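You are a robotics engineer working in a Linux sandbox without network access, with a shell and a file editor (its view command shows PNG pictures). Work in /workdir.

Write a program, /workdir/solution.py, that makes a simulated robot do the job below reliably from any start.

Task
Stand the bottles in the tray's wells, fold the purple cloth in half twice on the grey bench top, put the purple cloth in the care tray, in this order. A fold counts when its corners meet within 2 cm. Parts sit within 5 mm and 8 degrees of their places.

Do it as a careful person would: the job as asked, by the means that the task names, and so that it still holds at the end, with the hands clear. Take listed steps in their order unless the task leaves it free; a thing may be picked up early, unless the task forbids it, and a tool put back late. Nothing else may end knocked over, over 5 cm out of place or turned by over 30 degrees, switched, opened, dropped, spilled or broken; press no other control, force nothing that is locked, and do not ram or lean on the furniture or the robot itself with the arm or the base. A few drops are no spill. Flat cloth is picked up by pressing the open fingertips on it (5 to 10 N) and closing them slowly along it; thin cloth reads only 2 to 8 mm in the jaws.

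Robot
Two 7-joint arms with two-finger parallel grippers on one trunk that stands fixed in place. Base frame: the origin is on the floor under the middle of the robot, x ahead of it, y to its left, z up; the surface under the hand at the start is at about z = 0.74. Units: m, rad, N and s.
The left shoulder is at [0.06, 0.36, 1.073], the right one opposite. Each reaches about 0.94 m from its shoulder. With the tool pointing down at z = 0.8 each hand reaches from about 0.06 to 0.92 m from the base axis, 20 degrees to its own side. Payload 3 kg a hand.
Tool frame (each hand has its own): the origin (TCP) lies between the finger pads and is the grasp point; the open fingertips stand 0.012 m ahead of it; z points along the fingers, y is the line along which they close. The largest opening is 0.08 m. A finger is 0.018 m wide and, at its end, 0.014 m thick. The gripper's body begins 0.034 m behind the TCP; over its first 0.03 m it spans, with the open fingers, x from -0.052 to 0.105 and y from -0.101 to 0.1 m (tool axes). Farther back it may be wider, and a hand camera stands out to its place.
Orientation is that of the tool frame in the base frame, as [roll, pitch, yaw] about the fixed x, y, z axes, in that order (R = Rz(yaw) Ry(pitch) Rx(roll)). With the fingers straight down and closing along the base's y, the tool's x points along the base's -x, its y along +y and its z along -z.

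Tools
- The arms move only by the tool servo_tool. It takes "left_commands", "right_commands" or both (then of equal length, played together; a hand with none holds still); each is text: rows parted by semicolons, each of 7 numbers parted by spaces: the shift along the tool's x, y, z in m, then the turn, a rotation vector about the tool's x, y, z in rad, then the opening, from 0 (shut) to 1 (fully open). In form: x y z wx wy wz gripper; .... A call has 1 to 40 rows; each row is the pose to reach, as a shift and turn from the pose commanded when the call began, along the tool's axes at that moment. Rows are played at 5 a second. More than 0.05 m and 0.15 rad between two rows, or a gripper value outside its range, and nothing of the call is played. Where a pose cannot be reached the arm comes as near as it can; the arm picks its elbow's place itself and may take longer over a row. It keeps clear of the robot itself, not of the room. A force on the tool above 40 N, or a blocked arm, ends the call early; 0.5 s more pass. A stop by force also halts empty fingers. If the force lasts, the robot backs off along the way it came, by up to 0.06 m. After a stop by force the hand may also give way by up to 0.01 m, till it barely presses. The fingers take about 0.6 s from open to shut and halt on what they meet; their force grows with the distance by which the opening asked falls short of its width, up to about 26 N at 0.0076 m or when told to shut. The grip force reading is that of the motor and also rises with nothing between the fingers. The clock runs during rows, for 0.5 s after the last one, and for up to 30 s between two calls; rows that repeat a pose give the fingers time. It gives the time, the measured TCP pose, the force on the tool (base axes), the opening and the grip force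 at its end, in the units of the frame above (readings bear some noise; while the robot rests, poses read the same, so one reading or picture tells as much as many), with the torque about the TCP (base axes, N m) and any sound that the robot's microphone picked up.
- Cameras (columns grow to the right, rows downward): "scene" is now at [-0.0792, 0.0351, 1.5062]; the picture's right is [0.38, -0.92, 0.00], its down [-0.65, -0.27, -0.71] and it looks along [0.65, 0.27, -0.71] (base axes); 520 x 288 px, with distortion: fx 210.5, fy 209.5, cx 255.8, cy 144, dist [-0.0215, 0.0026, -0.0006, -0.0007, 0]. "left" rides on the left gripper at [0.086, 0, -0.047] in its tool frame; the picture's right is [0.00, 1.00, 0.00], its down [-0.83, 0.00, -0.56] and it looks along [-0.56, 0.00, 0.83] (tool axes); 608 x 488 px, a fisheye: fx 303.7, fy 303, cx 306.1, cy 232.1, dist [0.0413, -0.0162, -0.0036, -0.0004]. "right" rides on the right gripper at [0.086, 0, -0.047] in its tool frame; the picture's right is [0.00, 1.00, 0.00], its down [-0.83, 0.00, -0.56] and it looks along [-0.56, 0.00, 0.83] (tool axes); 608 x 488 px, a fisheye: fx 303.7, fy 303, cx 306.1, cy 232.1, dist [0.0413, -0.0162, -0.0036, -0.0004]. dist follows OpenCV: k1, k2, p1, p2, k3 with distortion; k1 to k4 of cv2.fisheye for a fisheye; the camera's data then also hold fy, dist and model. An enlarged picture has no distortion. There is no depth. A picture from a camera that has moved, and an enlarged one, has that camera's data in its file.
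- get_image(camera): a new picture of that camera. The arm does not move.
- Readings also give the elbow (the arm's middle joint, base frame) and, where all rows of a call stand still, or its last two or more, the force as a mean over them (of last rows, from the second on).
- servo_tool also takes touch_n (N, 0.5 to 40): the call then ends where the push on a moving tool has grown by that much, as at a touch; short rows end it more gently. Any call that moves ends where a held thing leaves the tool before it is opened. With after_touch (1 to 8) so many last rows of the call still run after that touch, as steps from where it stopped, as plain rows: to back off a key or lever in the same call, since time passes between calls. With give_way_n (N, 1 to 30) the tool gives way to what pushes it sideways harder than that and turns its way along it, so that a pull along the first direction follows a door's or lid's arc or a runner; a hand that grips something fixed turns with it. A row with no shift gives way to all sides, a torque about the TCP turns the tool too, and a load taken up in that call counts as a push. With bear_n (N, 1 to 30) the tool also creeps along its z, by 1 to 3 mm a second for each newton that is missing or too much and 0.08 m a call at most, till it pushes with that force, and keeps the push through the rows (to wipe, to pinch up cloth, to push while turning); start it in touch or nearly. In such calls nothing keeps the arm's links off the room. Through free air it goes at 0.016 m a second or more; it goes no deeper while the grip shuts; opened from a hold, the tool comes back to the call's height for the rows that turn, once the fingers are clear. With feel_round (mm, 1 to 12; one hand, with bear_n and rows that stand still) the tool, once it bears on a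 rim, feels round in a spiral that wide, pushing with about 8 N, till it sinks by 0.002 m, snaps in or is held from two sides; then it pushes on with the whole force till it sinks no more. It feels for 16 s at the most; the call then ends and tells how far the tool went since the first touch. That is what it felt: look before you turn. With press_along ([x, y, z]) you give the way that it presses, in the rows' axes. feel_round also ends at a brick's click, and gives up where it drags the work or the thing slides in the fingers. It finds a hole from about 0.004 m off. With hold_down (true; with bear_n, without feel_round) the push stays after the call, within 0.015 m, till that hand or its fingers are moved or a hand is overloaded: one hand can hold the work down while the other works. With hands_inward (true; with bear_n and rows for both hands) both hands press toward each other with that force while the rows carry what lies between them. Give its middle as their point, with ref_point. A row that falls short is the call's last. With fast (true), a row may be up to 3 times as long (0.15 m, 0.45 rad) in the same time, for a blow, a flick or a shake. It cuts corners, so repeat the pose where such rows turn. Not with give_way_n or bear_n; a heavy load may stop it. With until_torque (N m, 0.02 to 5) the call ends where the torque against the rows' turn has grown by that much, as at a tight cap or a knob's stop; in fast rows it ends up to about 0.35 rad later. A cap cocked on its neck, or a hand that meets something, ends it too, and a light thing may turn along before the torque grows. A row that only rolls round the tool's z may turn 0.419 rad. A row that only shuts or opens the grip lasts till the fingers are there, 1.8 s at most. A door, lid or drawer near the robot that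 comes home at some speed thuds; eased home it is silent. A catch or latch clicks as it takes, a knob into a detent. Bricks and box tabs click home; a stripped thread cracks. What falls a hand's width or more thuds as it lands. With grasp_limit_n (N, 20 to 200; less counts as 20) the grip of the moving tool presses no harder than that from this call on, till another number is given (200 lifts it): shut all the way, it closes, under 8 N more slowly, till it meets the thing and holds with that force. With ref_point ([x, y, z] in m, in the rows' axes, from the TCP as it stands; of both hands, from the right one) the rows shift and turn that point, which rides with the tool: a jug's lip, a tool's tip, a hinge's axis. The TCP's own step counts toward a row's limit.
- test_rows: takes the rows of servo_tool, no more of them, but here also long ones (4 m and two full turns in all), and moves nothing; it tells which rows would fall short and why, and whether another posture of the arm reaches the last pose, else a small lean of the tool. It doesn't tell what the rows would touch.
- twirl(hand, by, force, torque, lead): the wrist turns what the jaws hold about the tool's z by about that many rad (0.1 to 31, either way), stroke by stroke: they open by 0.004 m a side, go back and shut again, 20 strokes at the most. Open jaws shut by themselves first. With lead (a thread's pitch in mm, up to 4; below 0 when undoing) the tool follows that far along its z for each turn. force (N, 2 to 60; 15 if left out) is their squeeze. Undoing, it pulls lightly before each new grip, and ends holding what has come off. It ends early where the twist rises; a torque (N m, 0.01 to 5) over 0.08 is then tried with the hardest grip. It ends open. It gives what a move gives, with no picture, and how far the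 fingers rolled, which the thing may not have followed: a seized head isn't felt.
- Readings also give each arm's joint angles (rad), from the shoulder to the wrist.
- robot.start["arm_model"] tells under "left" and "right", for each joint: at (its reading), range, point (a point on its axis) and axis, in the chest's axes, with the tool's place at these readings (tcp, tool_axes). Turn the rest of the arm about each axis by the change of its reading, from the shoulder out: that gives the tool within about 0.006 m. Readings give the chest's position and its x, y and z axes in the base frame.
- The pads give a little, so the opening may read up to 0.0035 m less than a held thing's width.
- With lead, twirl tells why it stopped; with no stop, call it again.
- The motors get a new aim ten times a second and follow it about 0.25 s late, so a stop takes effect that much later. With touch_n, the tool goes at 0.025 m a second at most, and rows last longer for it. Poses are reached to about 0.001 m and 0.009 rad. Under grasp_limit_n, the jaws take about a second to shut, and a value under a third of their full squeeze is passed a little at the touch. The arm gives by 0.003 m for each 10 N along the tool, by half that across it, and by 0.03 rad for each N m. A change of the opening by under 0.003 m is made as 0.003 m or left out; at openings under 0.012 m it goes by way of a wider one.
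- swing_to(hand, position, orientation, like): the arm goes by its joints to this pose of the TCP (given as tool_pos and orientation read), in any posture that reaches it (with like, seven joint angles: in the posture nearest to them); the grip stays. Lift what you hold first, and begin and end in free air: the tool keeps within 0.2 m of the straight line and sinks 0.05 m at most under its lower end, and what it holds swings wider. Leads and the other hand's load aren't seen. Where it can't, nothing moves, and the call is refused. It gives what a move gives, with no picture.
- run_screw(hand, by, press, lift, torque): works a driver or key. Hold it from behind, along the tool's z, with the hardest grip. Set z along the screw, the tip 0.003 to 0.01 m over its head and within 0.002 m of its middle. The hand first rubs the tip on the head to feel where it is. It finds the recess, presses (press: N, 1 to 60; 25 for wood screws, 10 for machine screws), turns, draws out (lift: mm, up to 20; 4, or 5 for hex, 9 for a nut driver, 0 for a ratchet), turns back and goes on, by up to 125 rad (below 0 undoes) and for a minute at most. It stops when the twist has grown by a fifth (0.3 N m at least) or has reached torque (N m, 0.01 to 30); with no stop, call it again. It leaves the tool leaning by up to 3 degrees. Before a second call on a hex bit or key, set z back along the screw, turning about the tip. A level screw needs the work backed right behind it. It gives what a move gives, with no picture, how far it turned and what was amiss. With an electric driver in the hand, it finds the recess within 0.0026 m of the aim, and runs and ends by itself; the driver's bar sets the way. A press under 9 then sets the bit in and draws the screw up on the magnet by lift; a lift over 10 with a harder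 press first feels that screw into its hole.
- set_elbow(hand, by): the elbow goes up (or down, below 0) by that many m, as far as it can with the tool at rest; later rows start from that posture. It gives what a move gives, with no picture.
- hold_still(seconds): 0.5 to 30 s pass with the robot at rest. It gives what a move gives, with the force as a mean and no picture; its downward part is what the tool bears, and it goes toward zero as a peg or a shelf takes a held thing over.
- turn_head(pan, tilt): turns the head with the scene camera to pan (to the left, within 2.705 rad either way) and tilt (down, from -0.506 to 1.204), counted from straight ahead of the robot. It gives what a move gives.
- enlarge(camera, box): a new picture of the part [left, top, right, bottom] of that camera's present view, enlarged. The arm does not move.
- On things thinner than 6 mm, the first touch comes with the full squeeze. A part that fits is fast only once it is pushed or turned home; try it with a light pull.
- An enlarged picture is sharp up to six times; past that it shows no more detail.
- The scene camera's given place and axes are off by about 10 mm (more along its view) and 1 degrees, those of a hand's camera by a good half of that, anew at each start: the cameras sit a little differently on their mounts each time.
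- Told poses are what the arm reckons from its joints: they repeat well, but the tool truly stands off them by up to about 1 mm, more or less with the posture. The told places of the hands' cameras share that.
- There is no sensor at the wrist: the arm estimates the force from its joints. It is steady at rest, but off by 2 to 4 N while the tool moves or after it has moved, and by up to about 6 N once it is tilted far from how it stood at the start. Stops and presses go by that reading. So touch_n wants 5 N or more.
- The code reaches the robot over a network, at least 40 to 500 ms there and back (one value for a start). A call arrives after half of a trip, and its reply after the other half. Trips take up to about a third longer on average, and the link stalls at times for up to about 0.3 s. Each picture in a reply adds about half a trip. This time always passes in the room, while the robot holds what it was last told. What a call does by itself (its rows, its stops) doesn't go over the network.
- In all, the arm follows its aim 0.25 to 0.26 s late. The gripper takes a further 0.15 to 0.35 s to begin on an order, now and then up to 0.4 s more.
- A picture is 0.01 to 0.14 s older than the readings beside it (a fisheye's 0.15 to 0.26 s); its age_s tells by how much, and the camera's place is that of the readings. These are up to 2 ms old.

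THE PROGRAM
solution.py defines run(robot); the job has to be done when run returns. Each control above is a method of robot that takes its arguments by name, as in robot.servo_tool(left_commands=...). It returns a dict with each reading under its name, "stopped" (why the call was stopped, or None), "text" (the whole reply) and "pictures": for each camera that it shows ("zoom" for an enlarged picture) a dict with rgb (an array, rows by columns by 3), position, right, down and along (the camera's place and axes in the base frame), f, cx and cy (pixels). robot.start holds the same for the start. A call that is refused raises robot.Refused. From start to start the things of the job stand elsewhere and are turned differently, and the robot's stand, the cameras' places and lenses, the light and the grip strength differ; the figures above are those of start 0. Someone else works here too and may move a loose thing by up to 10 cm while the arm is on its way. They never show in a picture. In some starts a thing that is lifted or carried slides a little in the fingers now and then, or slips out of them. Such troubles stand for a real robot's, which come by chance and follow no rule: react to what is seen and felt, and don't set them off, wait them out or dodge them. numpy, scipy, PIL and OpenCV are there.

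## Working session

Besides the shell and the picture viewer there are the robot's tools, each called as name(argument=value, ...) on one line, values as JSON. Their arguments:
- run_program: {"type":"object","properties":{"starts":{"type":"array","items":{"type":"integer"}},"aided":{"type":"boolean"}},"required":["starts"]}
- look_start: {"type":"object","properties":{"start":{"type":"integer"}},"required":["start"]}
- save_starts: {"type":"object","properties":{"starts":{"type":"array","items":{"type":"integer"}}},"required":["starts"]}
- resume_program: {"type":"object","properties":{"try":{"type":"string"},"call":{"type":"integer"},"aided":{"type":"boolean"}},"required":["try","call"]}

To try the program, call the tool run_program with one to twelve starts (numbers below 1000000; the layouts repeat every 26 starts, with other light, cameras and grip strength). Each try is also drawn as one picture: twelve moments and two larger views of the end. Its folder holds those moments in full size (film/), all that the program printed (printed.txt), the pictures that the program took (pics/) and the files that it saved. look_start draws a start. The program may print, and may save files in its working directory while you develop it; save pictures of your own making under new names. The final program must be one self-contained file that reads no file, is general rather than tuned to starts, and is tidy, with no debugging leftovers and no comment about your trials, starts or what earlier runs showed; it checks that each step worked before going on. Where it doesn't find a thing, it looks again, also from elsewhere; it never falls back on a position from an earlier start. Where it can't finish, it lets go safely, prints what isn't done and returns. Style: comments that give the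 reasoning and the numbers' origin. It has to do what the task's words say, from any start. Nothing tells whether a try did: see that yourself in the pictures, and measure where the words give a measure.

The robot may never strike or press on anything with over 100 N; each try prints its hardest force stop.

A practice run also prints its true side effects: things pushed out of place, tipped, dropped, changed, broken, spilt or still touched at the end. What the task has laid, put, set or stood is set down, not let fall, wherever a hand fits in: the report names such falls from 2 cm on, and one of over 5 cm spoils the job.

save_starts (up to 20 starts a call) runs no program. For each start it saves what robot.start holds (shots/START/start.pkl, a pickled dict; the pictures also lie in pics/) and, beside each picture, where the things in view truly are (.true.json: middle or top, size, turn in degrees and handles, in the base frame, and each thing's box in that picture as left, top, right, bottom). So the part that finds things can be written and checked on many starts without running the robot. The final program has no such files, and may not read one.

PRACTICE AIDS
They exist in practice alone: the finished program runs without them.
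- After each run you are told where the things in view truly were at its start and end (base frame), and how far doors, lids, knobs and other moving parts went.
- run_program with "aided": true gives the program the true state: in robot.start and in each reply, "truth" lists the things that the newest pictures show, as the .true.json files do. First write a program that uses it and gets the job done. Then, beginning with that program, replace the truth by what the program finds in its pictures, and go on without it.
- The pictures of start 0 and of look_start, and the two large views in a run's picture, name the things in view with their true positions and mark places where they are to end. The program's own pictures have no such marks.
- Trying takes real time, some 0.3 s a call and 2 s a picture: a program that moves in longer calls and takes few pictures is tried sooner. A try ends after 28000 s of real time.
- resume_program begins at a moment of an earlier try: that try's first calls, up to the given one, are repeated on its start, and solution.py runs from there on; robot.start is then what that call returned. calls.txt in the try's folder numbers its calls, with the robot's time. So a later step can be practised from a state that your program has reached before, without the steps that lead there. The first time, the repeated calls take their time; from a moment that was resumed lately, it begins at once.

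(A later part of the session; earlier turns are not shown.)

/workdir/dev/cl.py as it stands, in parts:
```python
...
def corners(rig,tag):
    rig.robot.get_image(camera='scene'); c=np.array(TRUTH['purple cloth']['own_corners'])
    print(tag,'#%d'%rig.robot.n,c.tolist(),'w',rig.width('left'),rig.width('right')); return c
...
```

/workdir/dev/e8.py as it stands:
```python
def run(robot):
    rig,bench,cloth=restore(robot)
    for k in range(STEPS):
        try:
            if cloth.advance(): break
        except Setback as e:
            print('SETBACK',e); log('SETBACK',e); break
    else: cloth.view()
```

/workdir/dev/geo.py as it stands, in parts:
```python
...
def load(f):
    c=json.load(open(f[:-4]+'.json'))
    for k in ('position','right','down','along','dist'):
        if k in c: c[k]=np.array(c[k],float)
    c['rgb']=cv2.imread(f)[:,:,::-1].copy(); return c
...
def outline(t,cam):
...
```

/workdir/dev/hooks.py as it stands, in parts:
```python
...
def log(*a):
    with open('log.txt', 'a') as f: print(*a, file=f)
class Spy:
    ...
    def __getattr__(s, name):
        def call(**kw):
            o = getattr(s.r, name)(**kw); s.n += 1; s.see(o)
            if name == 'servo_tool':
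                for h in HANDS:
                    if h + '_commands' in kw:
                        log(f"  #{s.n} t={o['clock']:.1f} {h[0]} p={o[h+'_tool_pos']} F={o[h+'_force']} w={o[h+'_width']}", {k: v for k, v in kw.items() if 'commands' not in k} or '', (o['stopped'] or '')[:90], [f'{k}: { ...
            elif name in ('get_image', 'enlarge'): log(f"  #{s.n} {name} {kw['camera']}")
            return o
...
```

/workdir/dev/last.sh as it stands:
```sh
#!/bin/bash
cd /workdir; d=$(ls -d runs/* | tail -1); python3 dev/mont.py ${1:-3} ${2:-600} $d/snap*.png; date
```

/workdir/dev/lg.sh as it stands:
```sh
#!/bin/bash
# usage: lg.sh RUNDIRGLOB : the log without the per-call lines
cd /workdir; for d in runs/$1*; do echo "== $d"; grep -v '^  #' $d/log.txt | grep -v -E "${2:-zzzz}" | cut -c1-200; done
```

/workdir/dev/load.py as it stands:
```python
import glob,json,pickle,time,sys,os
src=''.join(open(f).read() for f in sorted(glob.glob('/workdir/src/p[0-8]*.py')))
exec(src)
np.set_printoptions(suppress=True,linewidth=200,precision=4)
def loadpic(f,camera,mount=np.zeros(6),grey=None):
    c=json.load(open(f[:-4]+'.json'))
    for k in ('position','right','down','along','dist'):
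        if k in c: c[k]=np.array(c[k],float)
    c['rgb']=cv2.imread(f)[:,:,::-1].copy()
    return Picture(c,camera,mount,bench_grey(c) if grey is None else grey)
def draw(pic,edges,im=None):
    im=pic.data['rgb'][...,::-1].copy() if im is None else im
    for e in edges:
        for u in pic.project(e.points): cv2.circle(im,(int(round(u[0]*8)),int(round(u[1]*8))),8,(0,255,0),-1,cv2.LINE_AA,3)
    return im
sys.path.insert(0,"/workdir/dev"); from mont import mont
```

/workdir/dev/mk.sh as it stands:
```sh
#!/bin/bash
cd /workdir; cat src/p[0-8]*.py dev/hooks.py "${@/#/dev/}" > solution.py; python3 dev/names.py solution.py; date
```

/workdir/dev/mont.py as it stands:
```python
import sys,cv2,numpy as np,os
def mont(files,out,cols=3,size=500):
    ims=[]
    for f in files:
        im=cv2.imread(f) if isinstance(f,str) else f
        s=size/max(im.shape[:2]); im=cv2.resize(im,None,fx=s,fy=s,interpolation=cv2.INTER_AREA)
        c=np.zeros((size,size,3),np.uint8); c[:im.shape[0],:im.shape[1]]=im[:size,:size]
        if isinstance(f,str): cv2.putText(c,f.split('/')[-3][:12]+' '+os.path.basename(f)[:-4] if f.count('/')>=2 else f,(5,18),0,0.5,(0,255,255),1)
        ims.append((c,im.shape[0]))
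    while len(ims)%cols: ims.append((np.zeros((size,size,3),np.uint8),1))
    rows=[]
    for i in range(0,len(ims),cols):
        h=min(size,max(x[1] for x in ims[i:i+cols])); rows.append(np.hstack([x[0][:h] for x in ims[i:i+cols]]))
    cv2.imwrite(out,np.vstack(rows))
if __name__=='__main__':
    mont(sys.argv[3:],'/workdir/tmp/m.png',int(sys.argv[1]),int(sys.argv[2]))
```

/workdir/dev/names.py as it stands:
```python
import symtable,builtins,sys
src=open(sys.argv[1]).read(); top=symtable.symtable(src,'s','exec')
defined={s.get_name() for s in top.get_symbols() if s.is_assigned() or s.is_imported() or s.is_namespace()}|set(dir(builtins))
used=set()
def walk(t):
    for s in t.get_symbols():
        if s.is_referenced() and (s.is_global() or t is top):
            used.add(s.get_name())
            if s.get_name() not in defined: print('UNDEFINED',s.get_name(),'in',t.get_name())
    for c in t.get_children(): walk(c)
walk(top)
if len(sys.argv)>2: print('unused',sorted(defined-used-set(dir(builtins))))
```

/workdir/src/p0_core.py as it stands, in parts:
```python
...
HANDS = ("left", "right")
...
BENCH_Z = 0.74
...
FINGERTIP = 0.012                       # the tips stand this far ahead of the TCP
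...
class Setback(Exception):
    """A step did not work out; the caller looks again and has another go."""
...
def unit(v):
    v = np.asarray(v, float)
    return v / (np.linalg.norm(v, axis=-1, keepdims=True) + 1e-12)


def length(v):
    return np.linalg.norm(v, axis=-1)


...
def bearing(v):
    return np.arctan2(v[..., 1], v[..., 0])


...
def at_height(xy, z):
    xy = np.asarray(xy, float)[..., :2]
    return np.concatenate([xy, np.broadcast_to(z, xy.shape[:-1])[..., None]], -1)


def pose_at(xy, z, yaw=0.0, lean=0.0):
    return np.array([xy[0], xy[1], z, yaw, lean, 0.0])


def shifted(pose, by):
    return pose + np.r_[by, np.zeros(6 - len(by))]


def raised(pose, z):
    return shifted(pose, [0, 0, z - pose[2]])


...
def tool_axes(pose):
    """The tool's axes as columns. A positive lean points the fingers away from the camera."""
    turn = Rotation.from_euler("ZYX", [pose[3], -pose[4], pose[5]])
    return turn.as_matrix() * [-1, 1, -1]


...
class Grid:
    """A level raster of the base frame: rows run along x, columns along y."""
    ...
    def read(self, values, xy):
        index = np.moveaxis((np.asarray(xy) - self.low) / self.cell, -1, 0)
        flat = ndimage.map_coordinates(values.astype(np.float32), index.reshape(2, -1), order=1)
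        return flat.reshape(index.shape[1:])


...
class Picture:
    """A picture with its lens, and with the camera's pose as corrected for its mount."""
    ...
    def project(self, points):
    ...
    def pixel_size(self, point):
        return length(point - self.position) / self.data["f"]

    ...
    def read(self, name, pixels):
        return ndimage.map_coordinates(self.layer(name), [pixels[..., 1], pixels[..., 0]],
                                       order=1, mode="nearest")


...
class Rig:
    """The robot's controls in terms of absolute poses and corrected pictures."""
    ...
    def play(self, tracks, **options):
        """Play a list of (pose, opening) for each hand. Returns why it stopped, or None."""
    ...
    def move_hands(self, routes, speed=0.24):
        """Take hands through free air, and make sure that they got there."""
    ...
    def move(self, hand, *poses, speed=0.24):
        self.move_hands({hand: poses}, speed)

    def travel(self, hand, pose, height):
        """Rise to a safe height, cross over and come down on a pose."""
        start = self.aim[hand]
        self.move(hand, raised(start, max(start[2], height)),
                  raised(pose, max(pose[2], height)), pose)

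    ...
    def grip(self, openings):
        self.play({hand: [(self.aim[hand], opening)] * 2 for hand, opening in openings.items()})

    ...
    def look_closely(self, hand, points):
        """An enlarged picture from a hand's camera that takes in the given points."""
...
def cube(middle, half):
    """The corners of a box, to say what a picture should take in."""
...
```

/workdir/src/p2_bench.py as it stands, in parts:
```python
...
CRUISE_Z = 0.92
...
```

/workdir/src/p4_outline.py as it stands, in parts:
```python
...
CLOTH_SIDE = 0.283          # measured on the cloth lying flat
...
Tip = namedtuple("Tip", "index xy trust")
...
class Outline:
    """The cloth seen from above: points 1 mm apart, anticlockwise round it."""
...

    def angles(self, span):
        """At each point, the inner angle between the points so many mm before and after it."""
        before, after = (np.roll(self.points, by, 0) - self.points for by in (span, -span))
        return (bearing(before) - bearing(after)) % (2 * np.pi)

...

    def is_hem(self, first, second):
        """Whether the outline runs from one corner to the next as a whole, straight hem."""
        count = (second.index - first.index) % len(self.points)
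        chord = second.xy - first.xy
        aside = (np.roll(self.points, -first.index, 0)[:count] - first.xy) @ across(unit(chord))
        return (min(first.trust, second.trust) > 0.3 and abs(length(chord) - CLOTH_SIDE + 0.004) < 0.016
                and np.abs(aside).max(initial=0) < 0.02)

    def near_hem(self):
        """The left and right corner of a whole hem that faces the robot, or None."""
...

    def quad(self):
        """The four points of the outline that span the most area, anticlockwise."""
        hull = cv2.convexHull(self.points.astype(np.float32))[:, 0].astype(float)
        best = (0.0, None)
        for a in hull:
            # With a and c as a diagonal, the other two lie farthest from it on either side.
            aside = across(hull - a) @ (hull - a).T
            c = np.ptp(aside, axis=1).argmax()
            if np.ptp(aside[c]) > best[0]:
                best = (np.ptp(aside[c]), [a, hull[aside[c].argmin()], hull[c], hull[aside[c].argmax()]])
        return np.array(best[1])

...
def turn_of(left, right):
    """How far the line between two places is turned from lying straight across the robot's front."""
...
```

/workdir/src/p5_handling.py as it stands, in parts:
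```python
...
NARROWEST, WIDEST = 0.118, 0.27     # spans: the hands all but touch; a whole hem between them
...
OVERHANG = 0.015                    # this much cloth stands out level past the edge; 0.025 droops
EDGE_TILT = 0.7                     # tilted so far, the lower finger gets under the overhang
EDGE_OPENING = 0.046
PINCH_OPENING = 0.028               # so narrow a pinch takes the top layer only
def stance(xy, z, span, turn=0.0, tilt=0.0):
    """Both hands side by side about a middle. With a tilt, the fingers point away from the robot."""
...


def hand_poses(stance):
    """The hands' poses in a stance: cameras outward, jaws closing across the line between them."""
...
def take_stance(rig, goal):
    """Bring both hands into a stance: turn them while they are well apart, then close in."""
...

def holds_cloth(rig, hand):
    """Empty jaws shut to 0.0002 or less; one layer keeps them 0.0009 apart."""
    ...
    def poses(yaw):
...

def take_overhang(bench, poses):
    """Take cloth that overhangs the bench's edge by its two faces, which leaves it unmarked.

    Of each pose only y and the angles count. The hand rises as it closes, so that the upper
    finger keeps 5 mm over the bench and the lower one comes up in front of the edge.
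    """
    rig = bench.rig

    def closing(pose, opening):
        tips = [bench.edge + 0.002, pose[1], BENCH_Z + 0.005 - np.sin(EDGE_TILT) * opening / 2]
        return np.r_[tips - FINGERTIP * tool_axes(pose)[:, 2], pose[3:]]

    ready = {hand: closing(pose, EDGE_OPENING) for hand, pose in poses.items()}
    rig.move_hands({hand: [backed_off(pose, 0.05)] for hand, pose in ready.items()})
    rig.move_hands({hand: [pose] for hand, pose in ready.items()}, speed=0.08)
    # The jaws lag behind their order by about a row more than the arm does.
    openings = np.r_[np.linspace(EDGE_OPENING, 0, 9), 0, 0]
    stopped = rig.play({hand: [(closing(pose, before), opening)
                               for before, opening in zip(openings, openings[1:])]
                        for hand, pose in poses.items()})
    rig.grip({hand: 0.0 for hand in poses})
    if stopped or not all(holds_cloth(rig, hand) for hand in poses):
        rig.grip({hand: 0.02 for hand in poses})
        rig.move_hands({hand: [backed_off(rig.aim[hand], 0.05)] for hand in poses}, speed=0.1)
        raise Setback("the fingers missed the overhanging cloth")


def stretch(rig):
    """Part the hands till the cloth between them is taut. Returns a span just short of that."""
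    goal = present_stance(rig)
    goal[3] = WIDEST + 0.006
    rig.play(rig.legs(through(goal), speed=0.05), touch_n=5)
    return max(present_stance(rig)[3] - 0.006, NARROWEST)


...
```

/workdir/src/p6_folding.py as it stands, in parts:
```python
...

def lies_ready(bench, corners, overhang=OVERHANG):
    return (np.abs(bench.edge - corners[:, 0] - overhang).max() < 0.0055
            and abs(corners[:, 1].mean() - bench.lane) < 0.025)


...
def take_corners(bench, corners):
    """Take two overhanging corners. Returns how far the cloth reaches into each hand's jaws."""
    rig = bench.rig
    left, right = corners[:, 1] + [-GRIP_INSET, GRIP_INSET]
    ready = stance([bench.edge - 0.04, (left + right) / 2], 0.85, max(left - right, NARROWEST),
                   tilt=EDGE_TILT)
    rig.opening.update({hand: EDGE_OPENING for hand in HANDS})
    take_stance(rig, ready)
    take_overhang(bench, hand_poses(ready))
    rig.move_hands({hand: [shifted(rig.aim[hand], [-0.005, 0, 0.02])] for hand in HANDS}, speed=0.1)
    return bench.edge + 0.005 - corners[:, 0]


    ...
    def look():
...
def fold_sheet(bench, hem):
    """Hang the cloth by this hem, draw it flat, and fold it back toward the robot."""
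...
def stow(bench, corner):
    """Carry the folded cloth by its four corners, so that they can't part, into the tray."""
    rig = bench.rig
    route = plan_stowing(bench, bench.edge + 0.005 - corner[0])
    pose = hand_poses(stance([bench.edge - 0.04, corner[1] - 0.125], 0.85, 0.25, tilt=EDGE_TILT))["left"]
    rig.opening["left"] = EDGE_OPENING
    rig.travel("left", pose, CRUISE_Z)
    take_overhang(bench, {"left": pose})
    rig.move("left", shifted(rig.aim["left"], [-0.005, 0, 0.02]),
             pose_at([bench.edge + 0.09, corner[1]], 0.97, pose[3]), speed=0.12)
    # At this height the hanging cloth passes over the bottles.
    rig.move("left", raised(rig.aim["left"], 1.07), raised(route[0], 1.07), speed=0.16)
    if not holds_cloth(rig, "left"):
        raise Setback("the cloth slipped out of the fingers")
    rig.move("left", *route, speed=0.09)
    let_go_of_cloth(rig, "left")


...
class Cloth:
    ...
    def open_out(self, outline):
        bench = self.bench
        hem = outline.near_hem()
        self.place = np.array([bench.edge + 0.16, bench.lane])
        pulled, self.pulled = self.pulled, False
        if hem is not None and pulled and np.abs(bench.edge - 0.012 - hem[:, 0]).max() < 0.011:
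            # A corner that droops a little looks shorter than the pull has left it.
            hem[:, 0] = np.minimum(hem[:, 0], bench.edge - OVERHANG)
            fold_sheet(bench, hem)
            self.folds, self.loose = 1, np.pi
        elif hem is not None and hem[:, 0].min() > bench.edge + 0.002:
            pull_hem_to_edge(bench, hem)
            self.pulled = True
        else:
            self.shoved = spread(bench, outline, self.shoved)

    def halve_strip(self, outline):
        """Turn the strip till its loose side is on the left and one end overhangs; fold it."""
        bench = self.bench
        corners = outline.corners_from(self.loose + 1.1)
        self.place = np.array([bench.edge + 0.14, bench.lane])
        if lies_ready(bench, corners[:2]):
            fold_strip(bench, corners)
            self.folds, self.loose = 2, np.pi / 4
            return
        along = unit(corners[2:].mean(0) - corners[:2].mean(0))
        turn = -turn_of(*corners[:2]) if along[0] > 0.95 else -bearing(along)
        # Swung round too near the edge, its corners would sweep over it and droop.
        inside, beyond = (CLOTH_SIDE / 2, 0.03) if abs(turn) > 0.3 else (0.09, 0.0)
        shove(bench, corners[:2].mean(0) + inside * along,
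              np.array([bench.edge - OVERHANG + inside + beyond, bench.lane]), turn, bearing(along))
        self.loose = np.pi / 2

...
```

```bash
cd /workdir && python3 - <<'EOF'
p='/workdir/src/p5_handling.py'; s=open(p).read()
a=s.index("def take_overhang"); b=s.index("def stretch")
s=s[:a]+'''def take_overhang(bench, poses):
    """Take cloth that overhangs the bench's edge by its two faces, which leaves it unmarked.

    The lower finger goes down in front of the cloth, in under it and up to the edge; it
    stays there while the upper one shuts on it. Of each pose only y and the angles count.
    """
    rig = bench.rig

    def lower_tip_at(pose, ahead, up, opening=EDGE_OPENING):
        closing = np.array([np.cos(EDGE_TILT), 0, np.sin(EDGE_TILT)])
        tips = [bench.edge + ahead, pose[1], BENCH_Z + up] + opening / 2 * closing
        return np.r_[tips - FINGERTIP * tool_axes(pose)[:, 2], pose[3:]]

    def along(*places):
        return {hand: [lower_tip_at(pose, *place) for place in places] for hand, pose in poses.items()}

    rig.opening.update({hand: EDGE_OPENING for hand in poses})
    rig.move_hands(along((-0.034, 0.03)), speed=0.16)
    rig.move_hands(along((-0.034, -0.018), (-0.006, -0.017), (-0.004, 0.001), (0.001, 0.005)), speed=0.06)
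    # The jaws lag behind their order by about a row more than the arm does.
    openings = np.r_[np.linspace(EDGE_OPENING, 0, 10), 0, 0]
    stopped = rig.play({hand: [(lower_tip_at(pose, 0.001, 0.005, before), opening)
                               for before, opening in zip(openings, openings[1:])]
                        for hand, pose in poses.items()})
    rig.grip({hand: 0.0 for hand in poses})
    if stopped or not all(holds_cloth(rig, hand) for hand in poses):
        rig.grip({hand: 0.015 for hand in poses})
        rig.move_hands(along((-0.03, 0.005, 0.015), (-0.03, 0.04, 0.015)), speed=0.1)
        raise Setback("the fingers missed the overhanging cloth")
    rig.move_hands({hand: [shifted(rig.aim[hand], [0, 0, 0.02])] for hand in poses}, speed=0.1)


'''+s[b:]
s=s.replace("EDGE_TILT = 0.7   ","EDGE_TILT = 0.55  ").replace("EDGE_OPENING = 0.046","EDGE_OPENING = 0.06")
open(p,'w').write(s)
p='/workdir/src/p6_folding.py'; s=open(p).read()
s=s.replace('''    ready = stance([bench.edge - 0.04, (left + right) / 2], 0.85, max(left - right, NARROWEST),
                   tilt=EDGE_TILT)
    rig.opening.update({hand: EDGE_OPENING for hand in HANDS})
    take_stance(rig, ready)
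    take_overhang(bench, hand_poses(ready))
    rig.move_hands({hand: [shifted(rig.aim[hand], [-0.005, 0, 0.02])] for hand in HANDS}, speed=0.1)
    return''','''    ready = stance([bench.edge + 0.08, (left + right) / 2], 0.85, max(left - right, NARROWEST))
    take_stance(bench.rig, ready)
    take_overhang(bench, hand_poses(ready + [0, 0, 0, 0, 0, EDGE_TILT]))
    return''').replace('''how far the cloth reaches into each hand's jaws."""
    rig = bench.rig
''','''how far the cloth reaches into each hand's jaws."""
''')
s=s.replace('''    pose = hand_poses(stance([bench.edge - 0.04, corner[1] - 0.125], 0.85, 0.25, tilt=EDGE_TILT))["left"]
    rig.opening["left"] = EDGE_OPENING
    rig.travel("left", pose, CRUISE_Z)
    take_overhang(bench, {"left": pose})
    rig.move("left", shifted(rig.aim["left"], [-0.005, 0, 0.02]),
             pose_at([bench.edge + 0.09, corner[1]], 0.97, pose[3]), speed=0.12)
''','''    ready = pose_at([bench.edge + 0.08, corner[1]], 0.85, -np.pi / 2)
    rig.travel("left", ready, CRUISE_Z)
    take_overhang(bench, {"left": ready + [0, 0, 0, 0, 0, EDGE_TILT]})
    rig.move("left", raised(ready, 0.97), speed=0.12)
''')
open(p,'w').write(s)
EOF
dev/mk.sh h2.py state.py e8.py
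```

```text
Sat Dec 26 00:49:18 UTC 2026
```

resume_program(try="041_start11", call=186, aided=true)

```text
start 11: the program ran to its end; ended at 377 s after 36 calls; force stops 0; side effects: none; picture: runs/043_start11/film.png
truly, at the start (base frame, m): care tray middle [0.597, 0.374, 0.755], turned 126.0 degrees; polish bottle middle [0.794, -0.14, 0.795], turned -57.0 degrees; cleaner bottle middle [0.403, -0.096, 0.789], turned -129.0 degrees; oil bottle middle [0.697, -0.316, 0.783], turned -111.0 degrees; purple cloth middle [0.626, 0.109, 0.757], its own corners [[0.556, 0.133, 0.741], [0.53, 0.069, 0.743], [0.661, 0.13, 0.762], [0.576, 0.18, 0.741]], 24% lying open; grey bench top top [0.699, -0.467, 0.74], turned -90.0 degrees; tray top [0.619, 0.391, 0.745], turned 126.0 degrees; red lead middle [0.581, -0.245, 0.743]; yellow lead middle [0.58, -0.33, 0.743]; red plug middle [0.481, -0.225, 0.746], turned -90.0 degrees; red plug middle [0.481, -0.265, 0.746], turned -90.0 degrees; yellow plug middle [0.481, -0.31, 0.746], turned -90.0 degrees; yellow plug middle [0.481, -0.35, 0.746], turned -90.0 degrees; orange plug middle [0.48, -0.46, 0.746], turned -180.0 degrees; modular synthesizer middle [0.62, -0.535, 0.772], turned -90.0 degrees; orange plug middle [0.44, -0.46, 0.746], turned -180.0 degrees
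truly, at the end (base frame, m): care tray middle [0.597, 0.374, 0.755], turned 126.0 degrees; polish bottle middle [0.548, 0.254, 0.8], turned -62.0 degrees; cleaner bottle middle [0.505, 0.313, 0.794], turned -140.0 degrees; oil bottle middle [0.466, 0.366, 0.788], turned -126.0 degrees; purple cloth middle [0.551, -0.051, 0.743], its own corners [[0.423, 0.104, 0.741], [0.402, -0.187, 0.741], [0.637, -0.073, 0.741], [0.627, 0.063, 0.742]], 79% lying open; tray top [0.619, 0.391, 0.745], turned 126.0 degrees; orange plug middle [0.44, -0.46, 0.746], turned -180.0 degrees; orange plug middle [0.48, -0.46, 0.746], turned -180.0 degrees; yellow plug middle [0.481, -0.35, 0.746], turned -90.0 degrees; orange lead middle [0.46, -0.56, 0.743]; yellow plug middle [0.481, -0.31, 0.746], turned -90.0 degrees; modular synthesizer middle [0.62, -0.535, 0.772], turned -90.0 degrees; red plug middle [0.481, -0.265, 0.746], turned -90.0 degrees; yellow lead middle [0.58, -0.33, 0.743]; red plug middle [0.481, -0.225, 0.746], turned -90.0 degrees; red lead middle [0.581, -0.245, 0.743]
```

```bash
cd /workdir && dev/lg.sh 043; dev/last.sh 4 330
```

```text
== runs/043_start11
VIEW v0 #5 f0 t=306 area 0.74 rect 247 x 289 fill 0.83 [[341,110,-10],[335,-177,-3],[579,-55,6],[468,65,1]] gaps 287 273 164 135 290 276
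shove ([ 0.4431 -0.0405], [ 0.5231 -0.0405], 0.0000) -> None
spread (Outline, False) -> True
VIEW v1 #12 f0 t=320 area 0.72 rect 228 x 291 fill 0.87 [[410,107,1],[409,-177,1],[634,-48,7],[538,67,10]] gaps 284 259 150 134 272 276
pull_hem_to_edge ([[ 0.4105  0.1071]
 [ 0.4096 -0.1746]]) -> None
VIEW v2 #20 f0 t=340 area 0.75 rect 241 x 292 fill 0.85 [[340,109,-10],[340,-179,-1],[576,-46,8],[468,68,1]] gaps 288 271 157 135 283 278
PINCH [0.0015, 0.0023]
stretch () -> 0.1885
LETGO [array([0.649 , 0.0645, 0.7668]), array([ 0.6523, -0.1281,  0.7684])] [0.0015, 0.0023] [[421,102,1],[399,-188,1],[638,-78,1],[622,58,3]] gaps 291 263 137 206 282 332
spread (Outline, True) -> False
VIEW v3 #36 f0 t=376 area 0.87 rect 273 x 294 fill 0.87 [[423,104,1],[402,-187,1],[637,-73,1],[627,63,2]] gaps 292 261 136 208 278 336
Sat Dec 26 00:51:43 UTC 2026
```

View /workdir/tmp/m.png

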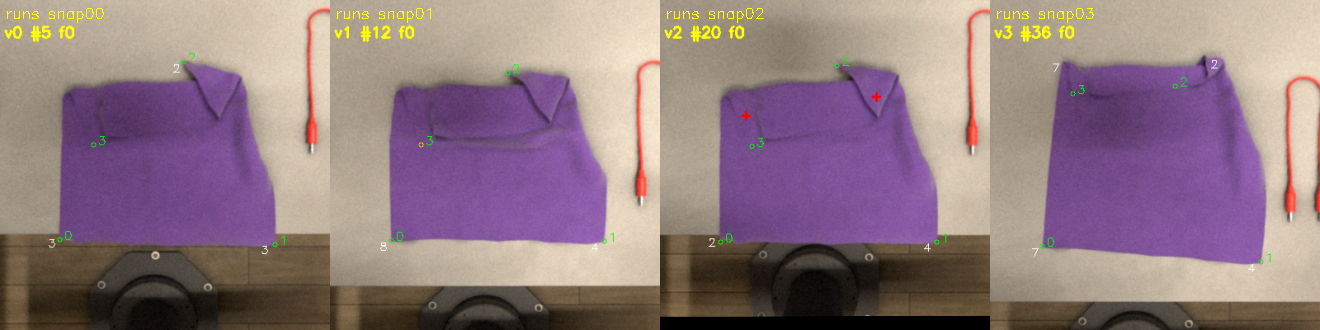

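```bash
cd /workdir && cat > dev/views.py <<'EOF'
exec(open('/workdir/dev/load.py').read())
def loadview(f):
    V=pickle.load(open(f,'rb')); p=Picture(V['data'],'left',V['mount']['left'],V['grey'])
    return V,Outline(p,V['middle'],BENCH_Z+0.003)
EOF
python3 - <<'EOF'
exec(open('/workdir/dev/views.py').read())
for f in sorted(glob.glob('runs/04[13]*/view0[0-3].pkl'))+['runs/041_start11/view08.pkl']:
    V,o=loadview(f); A=np.array([o.angles(k) for k in (5,9,20,36)])
    print(f[5:], V['data']['rgb'].shape, '%.2f mm/px'%(1000*o.picture.pixel_size(at_height(o.middle,0.74))))
    for t in o.tips():
        d=length(V['truth'][:,:2]-t.xy)
        if d.min()<0.012 or t.trust>0.25: print('   ',d.argmin(),'%.0f'%(1000*d.min()),np.degrees(A[:,t.index]).round(),'%.2f'%t.trust)
V,o=loadview('runs/043_start11/view02.pkl')
ims=[]
for c in V['truth'][:2]:
    g=Grid(c[:2]-0.03,c[:2]+0.03,0.0002); px=o.picture.project(at_height(g.xy[::-1,::-1],0.743)).astype(np.float32)
    im=cv2.remap(V['data']['rgb'][...,::-1],px[...,0],px[...,1],cv2.INTER_LINEAR); im=np.clip(im*1.8,0,255).astype(np.uint8)
    for q in o.points: cv2.circle(im,tuple(int(v) for v in (len(g.xy)-1-(q-g.low)/g.cell)[::-1]),1,(0,255,0),-1)
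    ims.append(im[:300,:300])
cv2.imwrite('tmp/m.png',np.hstack(ims))
EOF
```

```text
041_start11/view00.pkl (608, 608, 3) 0.99 mm/px
    1 3 [131. 116. 107. 101.] 0.45
    2 1 [92. 64. 47. 76.] 0.14
    0 1 [115. 106.  97.  91.] 0.71
041_start11/view01.pkl (608, 608, 3) 0.98 mm/px
    1 3 [130. 118. 106.  97.] 0.45
    2 1 [105.  80.  51.  75.] 0.18
    0 8 [137. 117. 110. 104.] 0.39
041_start11/view02.pkl (608, 608, 3) 0.99 mm/px
    1 2 [127. 115. 109. 101.] 0.43
    2 4 [ 75.  52.  49. 102.] 0.13
    0 1 [111. 102.  96.  91.] 0.75
041_start11/view03.pkl (608, 608, 3) 0.99 mm/px
    1 3 [130. 122. 106.  97.] 0.41
    2 3 [82. 54. 42. 82.] 0.11
    0 7 [134. 113. 111. 105.] 0.40
043_start11/view00.pkl (608, 608, 3) 1.00 mm/px
    1 3 [141. 126. 109. 100.] 0.33
    2 1 [102.  73.  48.  79.] 0.16
    0 4 [148. 124. 114. 103.] 0.28
043_start11/view01.pkl (608, 608, 3) 1.00 mm/px
    1 2 [130. 119. 109. 102.] 0.38
    2 5 [ 74.  51.  54. 106.] 0.13
    0 0 [111. 102.  95.  91.] 0.76
043_start11/view02.pkl (608, 608, 3) 1.00 mm/px
    1 2 [134. 122. 106. 100.] 0.41
    2 3 [71. 51. 42. 85.] 0.11
    0 8 [156. 132. 113. 106.] 0.24
043_start11/view03.pkl (608, 608, 3) 1.01 mm/px
    1 2 [131. 119. 109. 101.] 0.38
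    3 45 [127. 112.  90.  92.] 0.68
    0 1 [119. 106.  97.  92.] 0.71
041_start11/view08.pkl (608, 608, 3) 0.99 mm/px
    1 2 [131. 120. 111. 104.] 0.34
    3 4 [131. 111.  99. 101.] 0.59
    0 1 [119. 107.  95.  93.] 0.71
```

View /workdir/tmp/m.png

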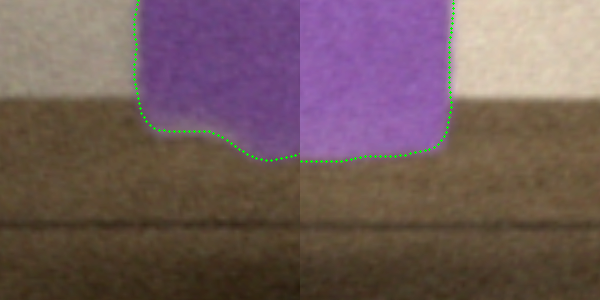

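```bash
cd /workdir && python3 - <<'EOF'
p='/workdir/src/p4_outline.py'; s=open(p).read()
a=s.index("    def angles("); b=s.index("    def is_hem")
s=s[:a]+'''    def angles(self, first, last):
        """At each point, the inner angle between the stretches so many mm before and after it."""
        before, after = (np.roll(self.points, sign * last, 0) - np.roll(self.points, sign * first, 0)
                         for sign in (1, -1))
        return (bearing(before) - bearing(after)) % (2 * np.pi)

    def tips(self):
        """The outline's points. A true corner is square both near its tip and farther off."""
        bend = self.angles(0, 16)
        sharpest = (bend == ndimage.minimum_filter1d(bend, 41, mode="wrap")) & (bend < 2.7)
        # Blur rounds off the last 5 mm of a corner.
        misfit = ((self.angles(5, 18) - 1.6) / 0.28)**2 + ((self.angles(5, 38) - 1.57) / 0.30)**2
        return [Tip(i, self.points[i], 0.1 + 0.7 * np.exp(-misfit[i] / 2))
                for i in np.flatnonzero(sharpest)]

'''+s[b:]
s=s.replace('''    def quad(self):''','''    def near_corners(self):
        """The left and right end of a side that faces the robot squarely.

        They are taken from the sides that meet there, as the very corners may droop.
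        """
        x, y = self.points[self.points[:, 0] < self.points[:, 0].min() + 0.03].T
        return np.array([[np.median(x[np.argsort(np.abs(y - end + inward))[:30]]), end]
                         for end, inward in ((y.max(), 0.03), (y.min(), -0.03))])

    def quad(self):''')
s=s.replace("min(first.trust, second.trust) > 0.3 ","min(first.trust, second.trust) > 0.25 ")
open(p,'w').write(s)
p='/workdir/src/p6_folding.py'; s=open(p).read()
s=s.replace('''        hem = outline.near_hem()
''','''        hem, ends = outline.near_hem(), outline.near_corners()
''')
s=s.replace('''        if hem is not None and pulled and np.abs(bench.edge - 0.012 - hem[:, 0]).max() < 0.011:
            # A corner that droops a little looks shorter than the pull has left it.
            hem[:, 0] = np.minimum(hem[:, 0], bench.edge - OVERHANG)
            fold_sheet(bench, hem)
''','''        if pulled and lies_ready(bench, ends, slack=0.01) and np.ptp(ends[:, 1]) > CLOTH_SIDE - 0.025:
            fold_sheet(bench, ends)
''')
s=s.replace("def lies_ready(bench, corners, overhang=OVERHANG):","def lies_ready(bench, corners, overhang=OVERHANG, slack=0.005):").replace("overhang).max() < 0.0055","overhang).max() < slack")
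s=s.replace('''        if lies_ready(bench, corners[:2]):
''','''        along = unit(corners[2:].mean(0) - corners[:2].mean(0))
        if along[0] > 0.98:
            corners[:2] = outline.near_corners()
        if lies_ready(bench, corners[:2]):
''').replace('''            return
        along = unit(corners[2:].mean(0) - corners[:2].mean(0))
        turn = -turn_of(*corners[:2]) if along[0] > 0.95 else -bearing(along)
''','''            return
        turn = -turn_of(*corners[:2]) if along[0] > 0.98 else -bearing(along)
''')
open(p,'w').write(s)
EOF
python3 - <<'EOF'
exec(open('/workdir/dev/views.py').read())
for f in sorted(glob.glob('runs/04[13]*/view0[0-3].pkl'))+['runs/041_start11/view08.pkl']:
    V,o=loadview(f); A=np.array([o.angles(5,k) for k in (18,38)])
    print(f[5:],o.near_hem() is not None,o.near_corners().ravel().round(3),end=' ')
    for t in o.tips():
        d=length(V['truth'][:,:2]-t.xy)
        if t.trust>0.2: print('|',d.argmin(),'%.0f'%(1000*d.min()),np.degrees(A[:,t.index]).round(),'%.2f'%t.trust,end='')
    print()
EOF
dev/mk.sh h2.py state.py e8.py
```

```text
041_start11/view00.pkl True [ 0.452  0.119  0.427 -0.171] | 1 3 [100.  95.] 0.68| 0 1 [92. 87.] 0.79
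041_start11/view01.pkl True [ 0.34   0.111  0.336 -0.178] | 1 3 [98. 92.] 0.74| 0 8 [98. 98.] 0.69
041_start11/view02.pkl True [ 0.412  0.11   0.408 -0.178] | 1 2 [102.  96.] 0.62| 3 79 [121. 101.] 0.21| 0 1 [90. 88.] 0.79
041_start11/view03.pkl True [ 0.339  0.112  0.335 -0.177] | 1 3 [99. 92.] 0.72| 0 6 [102.  99.] 0.60
043_start11/view00.pkl True [ 0.338  0.112  0.333 -0.177] | 1 3 [99. 93.] 0.72| 0 4 [100.  95.] 0.68
043_start11/view01.pkl True [ 0.411  0.109  0.407 -0.178] | 1 2 [104.  97.] 0.59| 3 80 [114.  99.] 0.34| 0 0 [90. 88.] 0.79
043_start11/view02.pkl True [ 0.34   0.112  0.338 -0.18 ] | 1 2 [96. 94.] 0.76| 0 5 [105.  96.] 0.57
043_start11/view03.pkl True [ 0.421  0.104  0.4   -0.19 ] | 1 2 [103.  96.] 0.61| 2 72 [104.  98.] 0.58| 3 45 [80. 88.] 0.62| 0 1 [90. 88.] 0.79
041_start11/view08.pkl False [ 0.389  0.071  0.389 -0.125] | 1 2 [106.  99.] 0.52| 3 4 [89. 96.] 0.75| 0 1 [87. 88.] 0.77
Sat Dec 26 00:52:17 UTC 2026
```

resume_program(try="041_start11", call=186, aided=true)

```text
start 11: the program ran to its end; ended at 333 s after 15 calls; force stops 0; side effects: gc cloth is still touched; picture: runs/044_start11/film.png
truly, at the start (base frame, m): care tray middle [0.597, 0.374, 0.755], turned 126.0 degrees; polish bottle middle [0.794, -0.14, 0.795], turned -57.0 degrees; cleaner bottle middle [0.403, -0.096, 0.789], turned -129.0 degrees; oil bottle middle [0.697, -0.316, 0.783], turned -111.0 degrees; purple cloth middle [0.626, 0.109, 0.757], its own corners [[0.556, 0.133, 0.741], [0.53, 0.069, 0.743], [0.661, 0.13, 0.762], [0.576, 0.18, 0.741]], 24% lying open; grey bench top top [0.699, -0.467, 0.74], turned -90.0 degrees; tray top [0.619, 0.391, 0.745], turned 126.0 degrees; red lead middle [0.581, -0.245, 0.743]; yellow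 lead middle [0.58, -0.33, 0.743]; red plug middle [0.481, -0.225, 0.746], turned -90.0 degrees; red plug middle [0.481, -0.265, 0.746], turned -90.0 degrees; yellow plug middle [0.481, -0.31, 0.746], turned -90.0 degrees; yellow plug middle [0.481, -0.35, 0.746], turned -90.0 degrees; orange plug middle [0.48, -0.46, 0.746], turned -180.0 degrees; modular synthesizer middle [0.62, -0.535, 0.772], turned -90.0 degrees; orange plug middle [0.44, -0.46, 0.746], turned -180.0 degrees
truly, at the end (base frame, m): care tray middle [0.597, 0.374, 0.755], turned 126.0 degrees; polish bottle middle [0.548, 0.254, 0.8], turned -62.0 degrees; cleaner bottle middle [0.505, 0.313, 0.794], turned -140.0 degrees; oil bottle middle [0.466, 0.366, 0.788], turned -126.0 degrees; purple cloth middle [0.371, -0.039, 0.709], its own corners [[0.424, 0.108, 0.824], [0.437, -0.164, 0.825], [0.34, -0.187, 0.582], [0.354, 0.093, 0.575]], 33% lying open; tray top [0.619, 0.391, 0.745], turned 126.0 degrees; red plug middle [0.481, -0.225, 0.746], turned -90.0 degrees; red plug middle [0.481, -0.265, 0.746], turned -90.0 degrees; yellow plug middle [0.481, -0.31, 0.746], turned -90.0 degrees; red lead middle [0.581, -0.245, 0.743]; yellow plug middle [0.481, -0.35, 0.746], turned -90.0 degrees; yellow lead middle [0.58, -0.33, 0.743]; orange plug middle [0.44, -0.46, 0.746], turned -180.0 degrees; orange plug middle [0.48, -0.46, 0.746], turned -180.0 degrees; orange lead middle [0.46, -0.56, 0.743]; modular synthesizer middle [0.62, -0.535, 0.772], turned -90.0 degrees
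SETBACK the left hand fell short of its pose
```

```bash
cd /workdir && dev/lg.sh 044; dev/last.sh 4 330
```

```text
== runs/044_start11
VIEW v0 #5 f0 t=306 area 0.74 rect 247 x 289 fill 0.83 [[341,110,-10],[335,-177,-3],[579,-55,6],[468,65,1]] gaps 287 273 164 135 290 276
take_corners ([[ 0.3388  0.1115]
 [ 0.3331 -0.1775]]) -> [0.0167 0.0225]
stretch () -> 0.2700
SETBACK the left hand fell short of its pose
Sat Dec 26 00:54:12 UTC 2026
```

View /workdir/tmp/m.png

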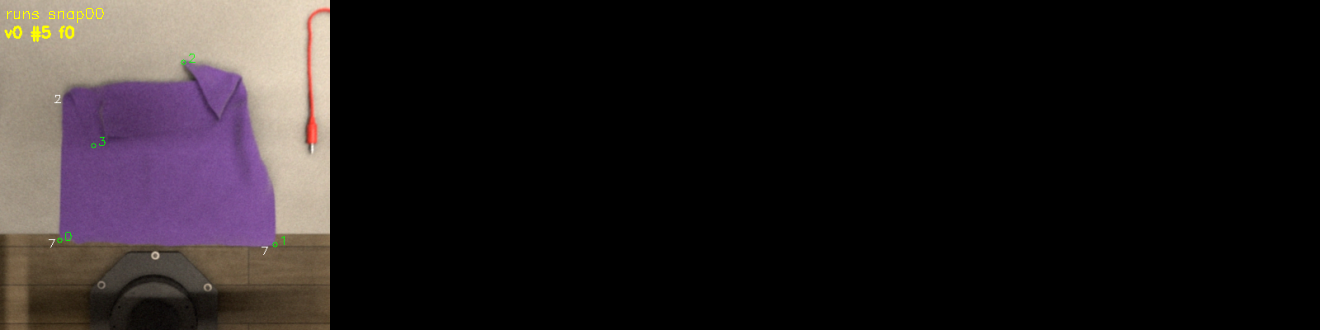

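```bash
cd /workdir && grep '^  #' runs/044_start11/log.txt | cut -c1-260
```

```text
  #1 get_image left
  #2 get_image right
  #3 t=306.0 l p=[0.4533, -0.0293, 1.1113] F=[-1.5, 0.9, -1.0] w=0.0   
  #3 t=306.0 r p=[0.4199, -0.4498, 1.1002] F=[0.8, -0.1, -0.5] w=0.0   
  #4 enlarge left
  #5 get_image scene
  #6 t=311.1 l p=[0.4298, 0.1001, 0.8506] F=[-0.2, -0.3, 1.1] w=0.0   
  #6 t=311.1 r p=[0.4303, -0.165, 0.8505] F=[0.8, -0.4, -0.8] w=0.0   
  #7 t=313.6 l p=[0.3354, 0.0999, 0.7967] F=[2.8, 0.8, -0.7] w=0.06   
  #7 t=313.6 r p=[0.3361, -0.1647, 0.7971] F=[2.2, -0.8, -0.4] w=0.0597   
  #8 t=317.0 l p=[0.3707, 0.1003, 0.7718] F=[1.6, 1.3, 0.5] w=0.06   
  #8 t=317.0 r p=[0.3705, -0.1642, 0.772] F=[1.0, -1.3, -0.3] w=0.0597   
  #9 t=320.1 l p=[0.345, 0.1001, 0.7559] F=[1.3, -0.9, -0.6] w=0.0068   
  #9 t=320.1 r p=[0.3453, -0.1646, 0.7573] F=[0.6, -1.4, 2.8] w=0.0019   
  #10 t=321.1 l p=[0.345, 0.1, 0.7559] F=[1.2, -0.9, -0.6] w=0.0068   
  #10 t=321.1 r p=[0.3453, -0.1646, 0.7573] F=[0.6, -1.4, 2.7] w=0.0019   
  #11 t=322.2 l p=[0.3446, 0.1, 0.7757] F=[0.5, -0.2, -2.5] w=0.0068   
  #11 t=322.2 r p=[0.3451, -0.1642, 0.7762] F=[1.2, -1.7, -1.1] w=0.0019   
  #12 t=325.7 l p=[0.4499, 0.0957, 1.0704] F=[0.1, 2.1, -0.3] w=0.0068   
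  #12 t=325.7 r p=[0.4511, -0.159, 1.0704] F=[1.3, -0.2, -1.5] w=0.0019   
  #13 t=326.7 l p=[0.4505, 0.1063, 1.0702] F=[1.2, 0.0, -0.2] w=0.0068 {'touch_n': 5}  
  #13 t=326.7 r p=[0.4512, -0.1696, 1.0708] F=[1.2, 0.1, 0.0] w=0.0019 {'touch_n': 5}  
  #14 t=328.2 l p=[0.3098, 0.1022, 1.0808] F=[-0.4, -0.8, -0.3] w=0.0068   
  #14 t=328.2 r p=[0.3114, -0.1666, 1.0807] F=[1.8, 0.0, -0.9] w=0.0019   
  #15 t=332.6 l p=[0.427, 0.1033, 0.8211] F=[-1.8, 0.1, -0.4] w=0.0068   
  #15 t=332.6 r p=[0.437, -0.1672, 0.8137] F=[1.9, -0.3, 0.0] w=0.0019   
```

```bash
cd /workdir && python3 - <<'EOF'
p='/workdir/dev/hooks.py'; s=open(p).read()
s=s.replace("""            elif name in ('get_image', 'enlarge')""","""                for l in o['text'].splitlines():
                    if 'out of reach' in l: log('SHORT', f'#{s.n}', l[:230], np.round(o[l.split()[0] + '_joint angles'], 2) if l.split()[0] in HANDS else '')
            elif name in ('swing_to', 'set_elbow'): log(f"  #{s.n} {name} t={o['clock']:.1f}", kw['hand'], o[kw['hand'] + '_joint angles'])
            elif name in ('get_image', 'enlarge')""")
open(p,'w').write(s)
EOF
cat > dev/e7.py <<'EOF'
def run(robot):
    for l in robot.start['text'].splitlines():
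        if 'reach' in l or 'joint' in l or 'elbow' in l: print(l[:300])
    rig=Rig(Spy(robot)); rig.opening={h:0.0 for h in HANDS}
    for h in HANDS:
        rig.look(h); p=rig.look_closely(h,cube(rig.pose(h)[:3],[0.025,0.025,0.025]))
        cv2.imwrite(f'snap{h}.png',np.clip(p.data['rgb'][...,::-1]*1.7,0,255).astype(np.uint8))
    print([j['range'] for j in robot.start['arm_model']['left']['joints']] if 'arm_model' in robot.start else '')
EOF
dev/mk.sh e7.py; tail -1 runs/044_start11/calls.txt
```

```text
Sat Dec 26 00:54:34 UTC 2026
201 332.6 s servo_tool
```

resume_program(try="044_start11", call=201)

```text
start 11: the program crashed; ended at 333 s after 4 calls; force stops 0; side effects: gc cloth is still touched; picture: runs/045_start11/film.png
truly, at the start (base frame, m): care tray middle [0.597, 0.374, 0.755], turned 126.0 degrees; polish bottle middle [0.794, -0.14, 0.795], turned -57.0 degrees; cleaner bottle middle [0.403, -0.096, 0.789], turned -129.0 degrees; oil bottle middle [0.697, -0.316, 0.783], turned -111.0 degrees; purple cloth middle [0.626, 0.109, 0.757], its own corners [[0.556, 0.133, 0.741], [0.53, 0.069, 0.743], [0.661, 0.13, 0.762], [0.576, 0.18, 0.741]], 24% lying open; grey bench top top [0.699, -0.467, 0.74], turned -90.0 degrees; tray top [0.619, 0.391, 0.745], turned 126.0 degrees; red lead middle [0.581, -0.245, 0.743]; yellow lead middle [0.58, -0.33, 0.743]; red plug middle [0.481, -0.225, 0.746], turned -90.0 degrees; red plug middle [0.481, -0.265, 0.746], turned -90.0 degrees; yellow plug middle [0.481, -0.31, 0.746], turned -90.0 degrees; yellow plug middle [0.481, -0.35, 0.746], turned -90.0 degrees; orange plug middle [0.48, -0.46, 0.746], turned -180.0 degrees; modular synthesizer middle [0.62, -0.535, 0.772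], turned -90.0 degrees; orange plug middle [0.44, -0.46, 0.746], turned -180.0 degrees
truly, at the end (base frame, m): care tray middle [0.597, 0.374, 0.755], turned 126.0 degrees; polish bottle middle [0.548, 0.254, 0.8], turned -62.0 degrees; purple cloth middle [0.37, -0.039, 0.709], its own corners [[0.424, 0.109, 0.824], [0.437, -0.163, 0.824], [0.336, -0.187, 0.582], [0.361, 0.092, 0.576]], 33% lying open; red plug middle [0.481, -0.225, 0.746], turned -90.0 degrees; red plug middle [0.481, -0.265, 0.746], turned -90.0 degrees; yellow plug middle [0.481, -0.31, 0.746], turned -90.0 degrees; red lead middle [0.581, -0.245, 0.743]; yellow plug middle [0.481, -0.35, 0.746], turned -90.0 degrees; yellow lead middle [0.58, -0.33, 0.743]; orange plug middle [0.44, -0.46, 0.746], turned -180.0 degrees; orange plug middle [0.48, -0.46, 0.746], turned -180.0 degrees; orange lead middle [0.46, -0.56, 0.743]; modular synthesizer middle [0.62, -0.535, 0.772], turned -90.0 degrees
left_joint angles: [2.0, 0.855, -1.253, 2.456, 1.251, 0.852, -1.778]
left_elbow: [0.0249, 0.0949, 1.261]
left hand out of reach, approached as far as the arm can: row 14 (row 14: the arm would meet the other arm; short by 0.012 m and 0.0 rad)
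right_joint angles: [0.972, 0.237, -0.433, 2.632, 0.333, 0.309, -1.337]
right_elbow: [0.1719, -0.2578, 1.3629]
left joints allow a turn about the tool's z of: [3.491, -3.84]
right joints allow a turn about the tool's z of: [1.047, -3.316]
Traceback (most recent call last):
  File "solution.py", line 1624, in run
    print([j['range'] for j in robot.start['arm_model']['left']['joints']] if 'arm_model' in robot.start else '')
                               ~~~~~~~~~~~~~~~~~~~~~~~~~~~~~~~~^^^^^^^^^^
KeyError: 'joints'
```

```bash
cd /workdir && dev/last.sh 2 400; python3 -c "
import pickle;s=pickle.load(open('shots/0/start.pkl','rb'));m=s['arm_model']['left'];print(m if not isinstance(m,dict) else {k:(v if k!='joints' else [(j['range'],j['point'],j['axis'],j['at']) for j in v]) for k,v in m.items()})"
```

```text
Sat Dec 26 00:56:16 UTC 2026
{'at': [0.05498, -0.53041, 0.04014, 2.57384, 0.02269, 1.09554, 0.07819], 'range': [[-2.86234, 2.86234], [-1.72788, 1.72788], [-2.86234, 2.86234], [0.10472, 3.03687], [-2.86234, 2.86234], [-0.57596, 3.12414], [-3.64774, 2.07694]], 'point': [[0.06, 0.36, 0.0], [0.06, 0.36, 0.0], [-0.0996, 0.3688, 0.2726], [-0.0288, 0.3616, 0.3143], [0.3493, 0.3296, 0.2128], [0.3493, 0.3296, 0.2128], [0.4373, 0.3227, 0.1061]], 'axis': [[0.0, 0.0, -1.0], [0.055, 0.9985, 0.0], [0.5051, -0.0278, -0.8626], [0.0895, 0.9958, 0.0203], [-0.8875, 0.0705, 0.4554], [0.0793, 0.9969, 0.0001], [-0.0025, 0.0001, 1.0]], 'slides': [False, False, False, False, False, False, False], 'tcp': [0.4375, 0.3227, 0.0061], 'tool_axes': [[-1.0, 0.0012, -0.0025], [0.0012, 1.0, -0.0001], [0.0025, -0.0001, -1.0]]}
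```

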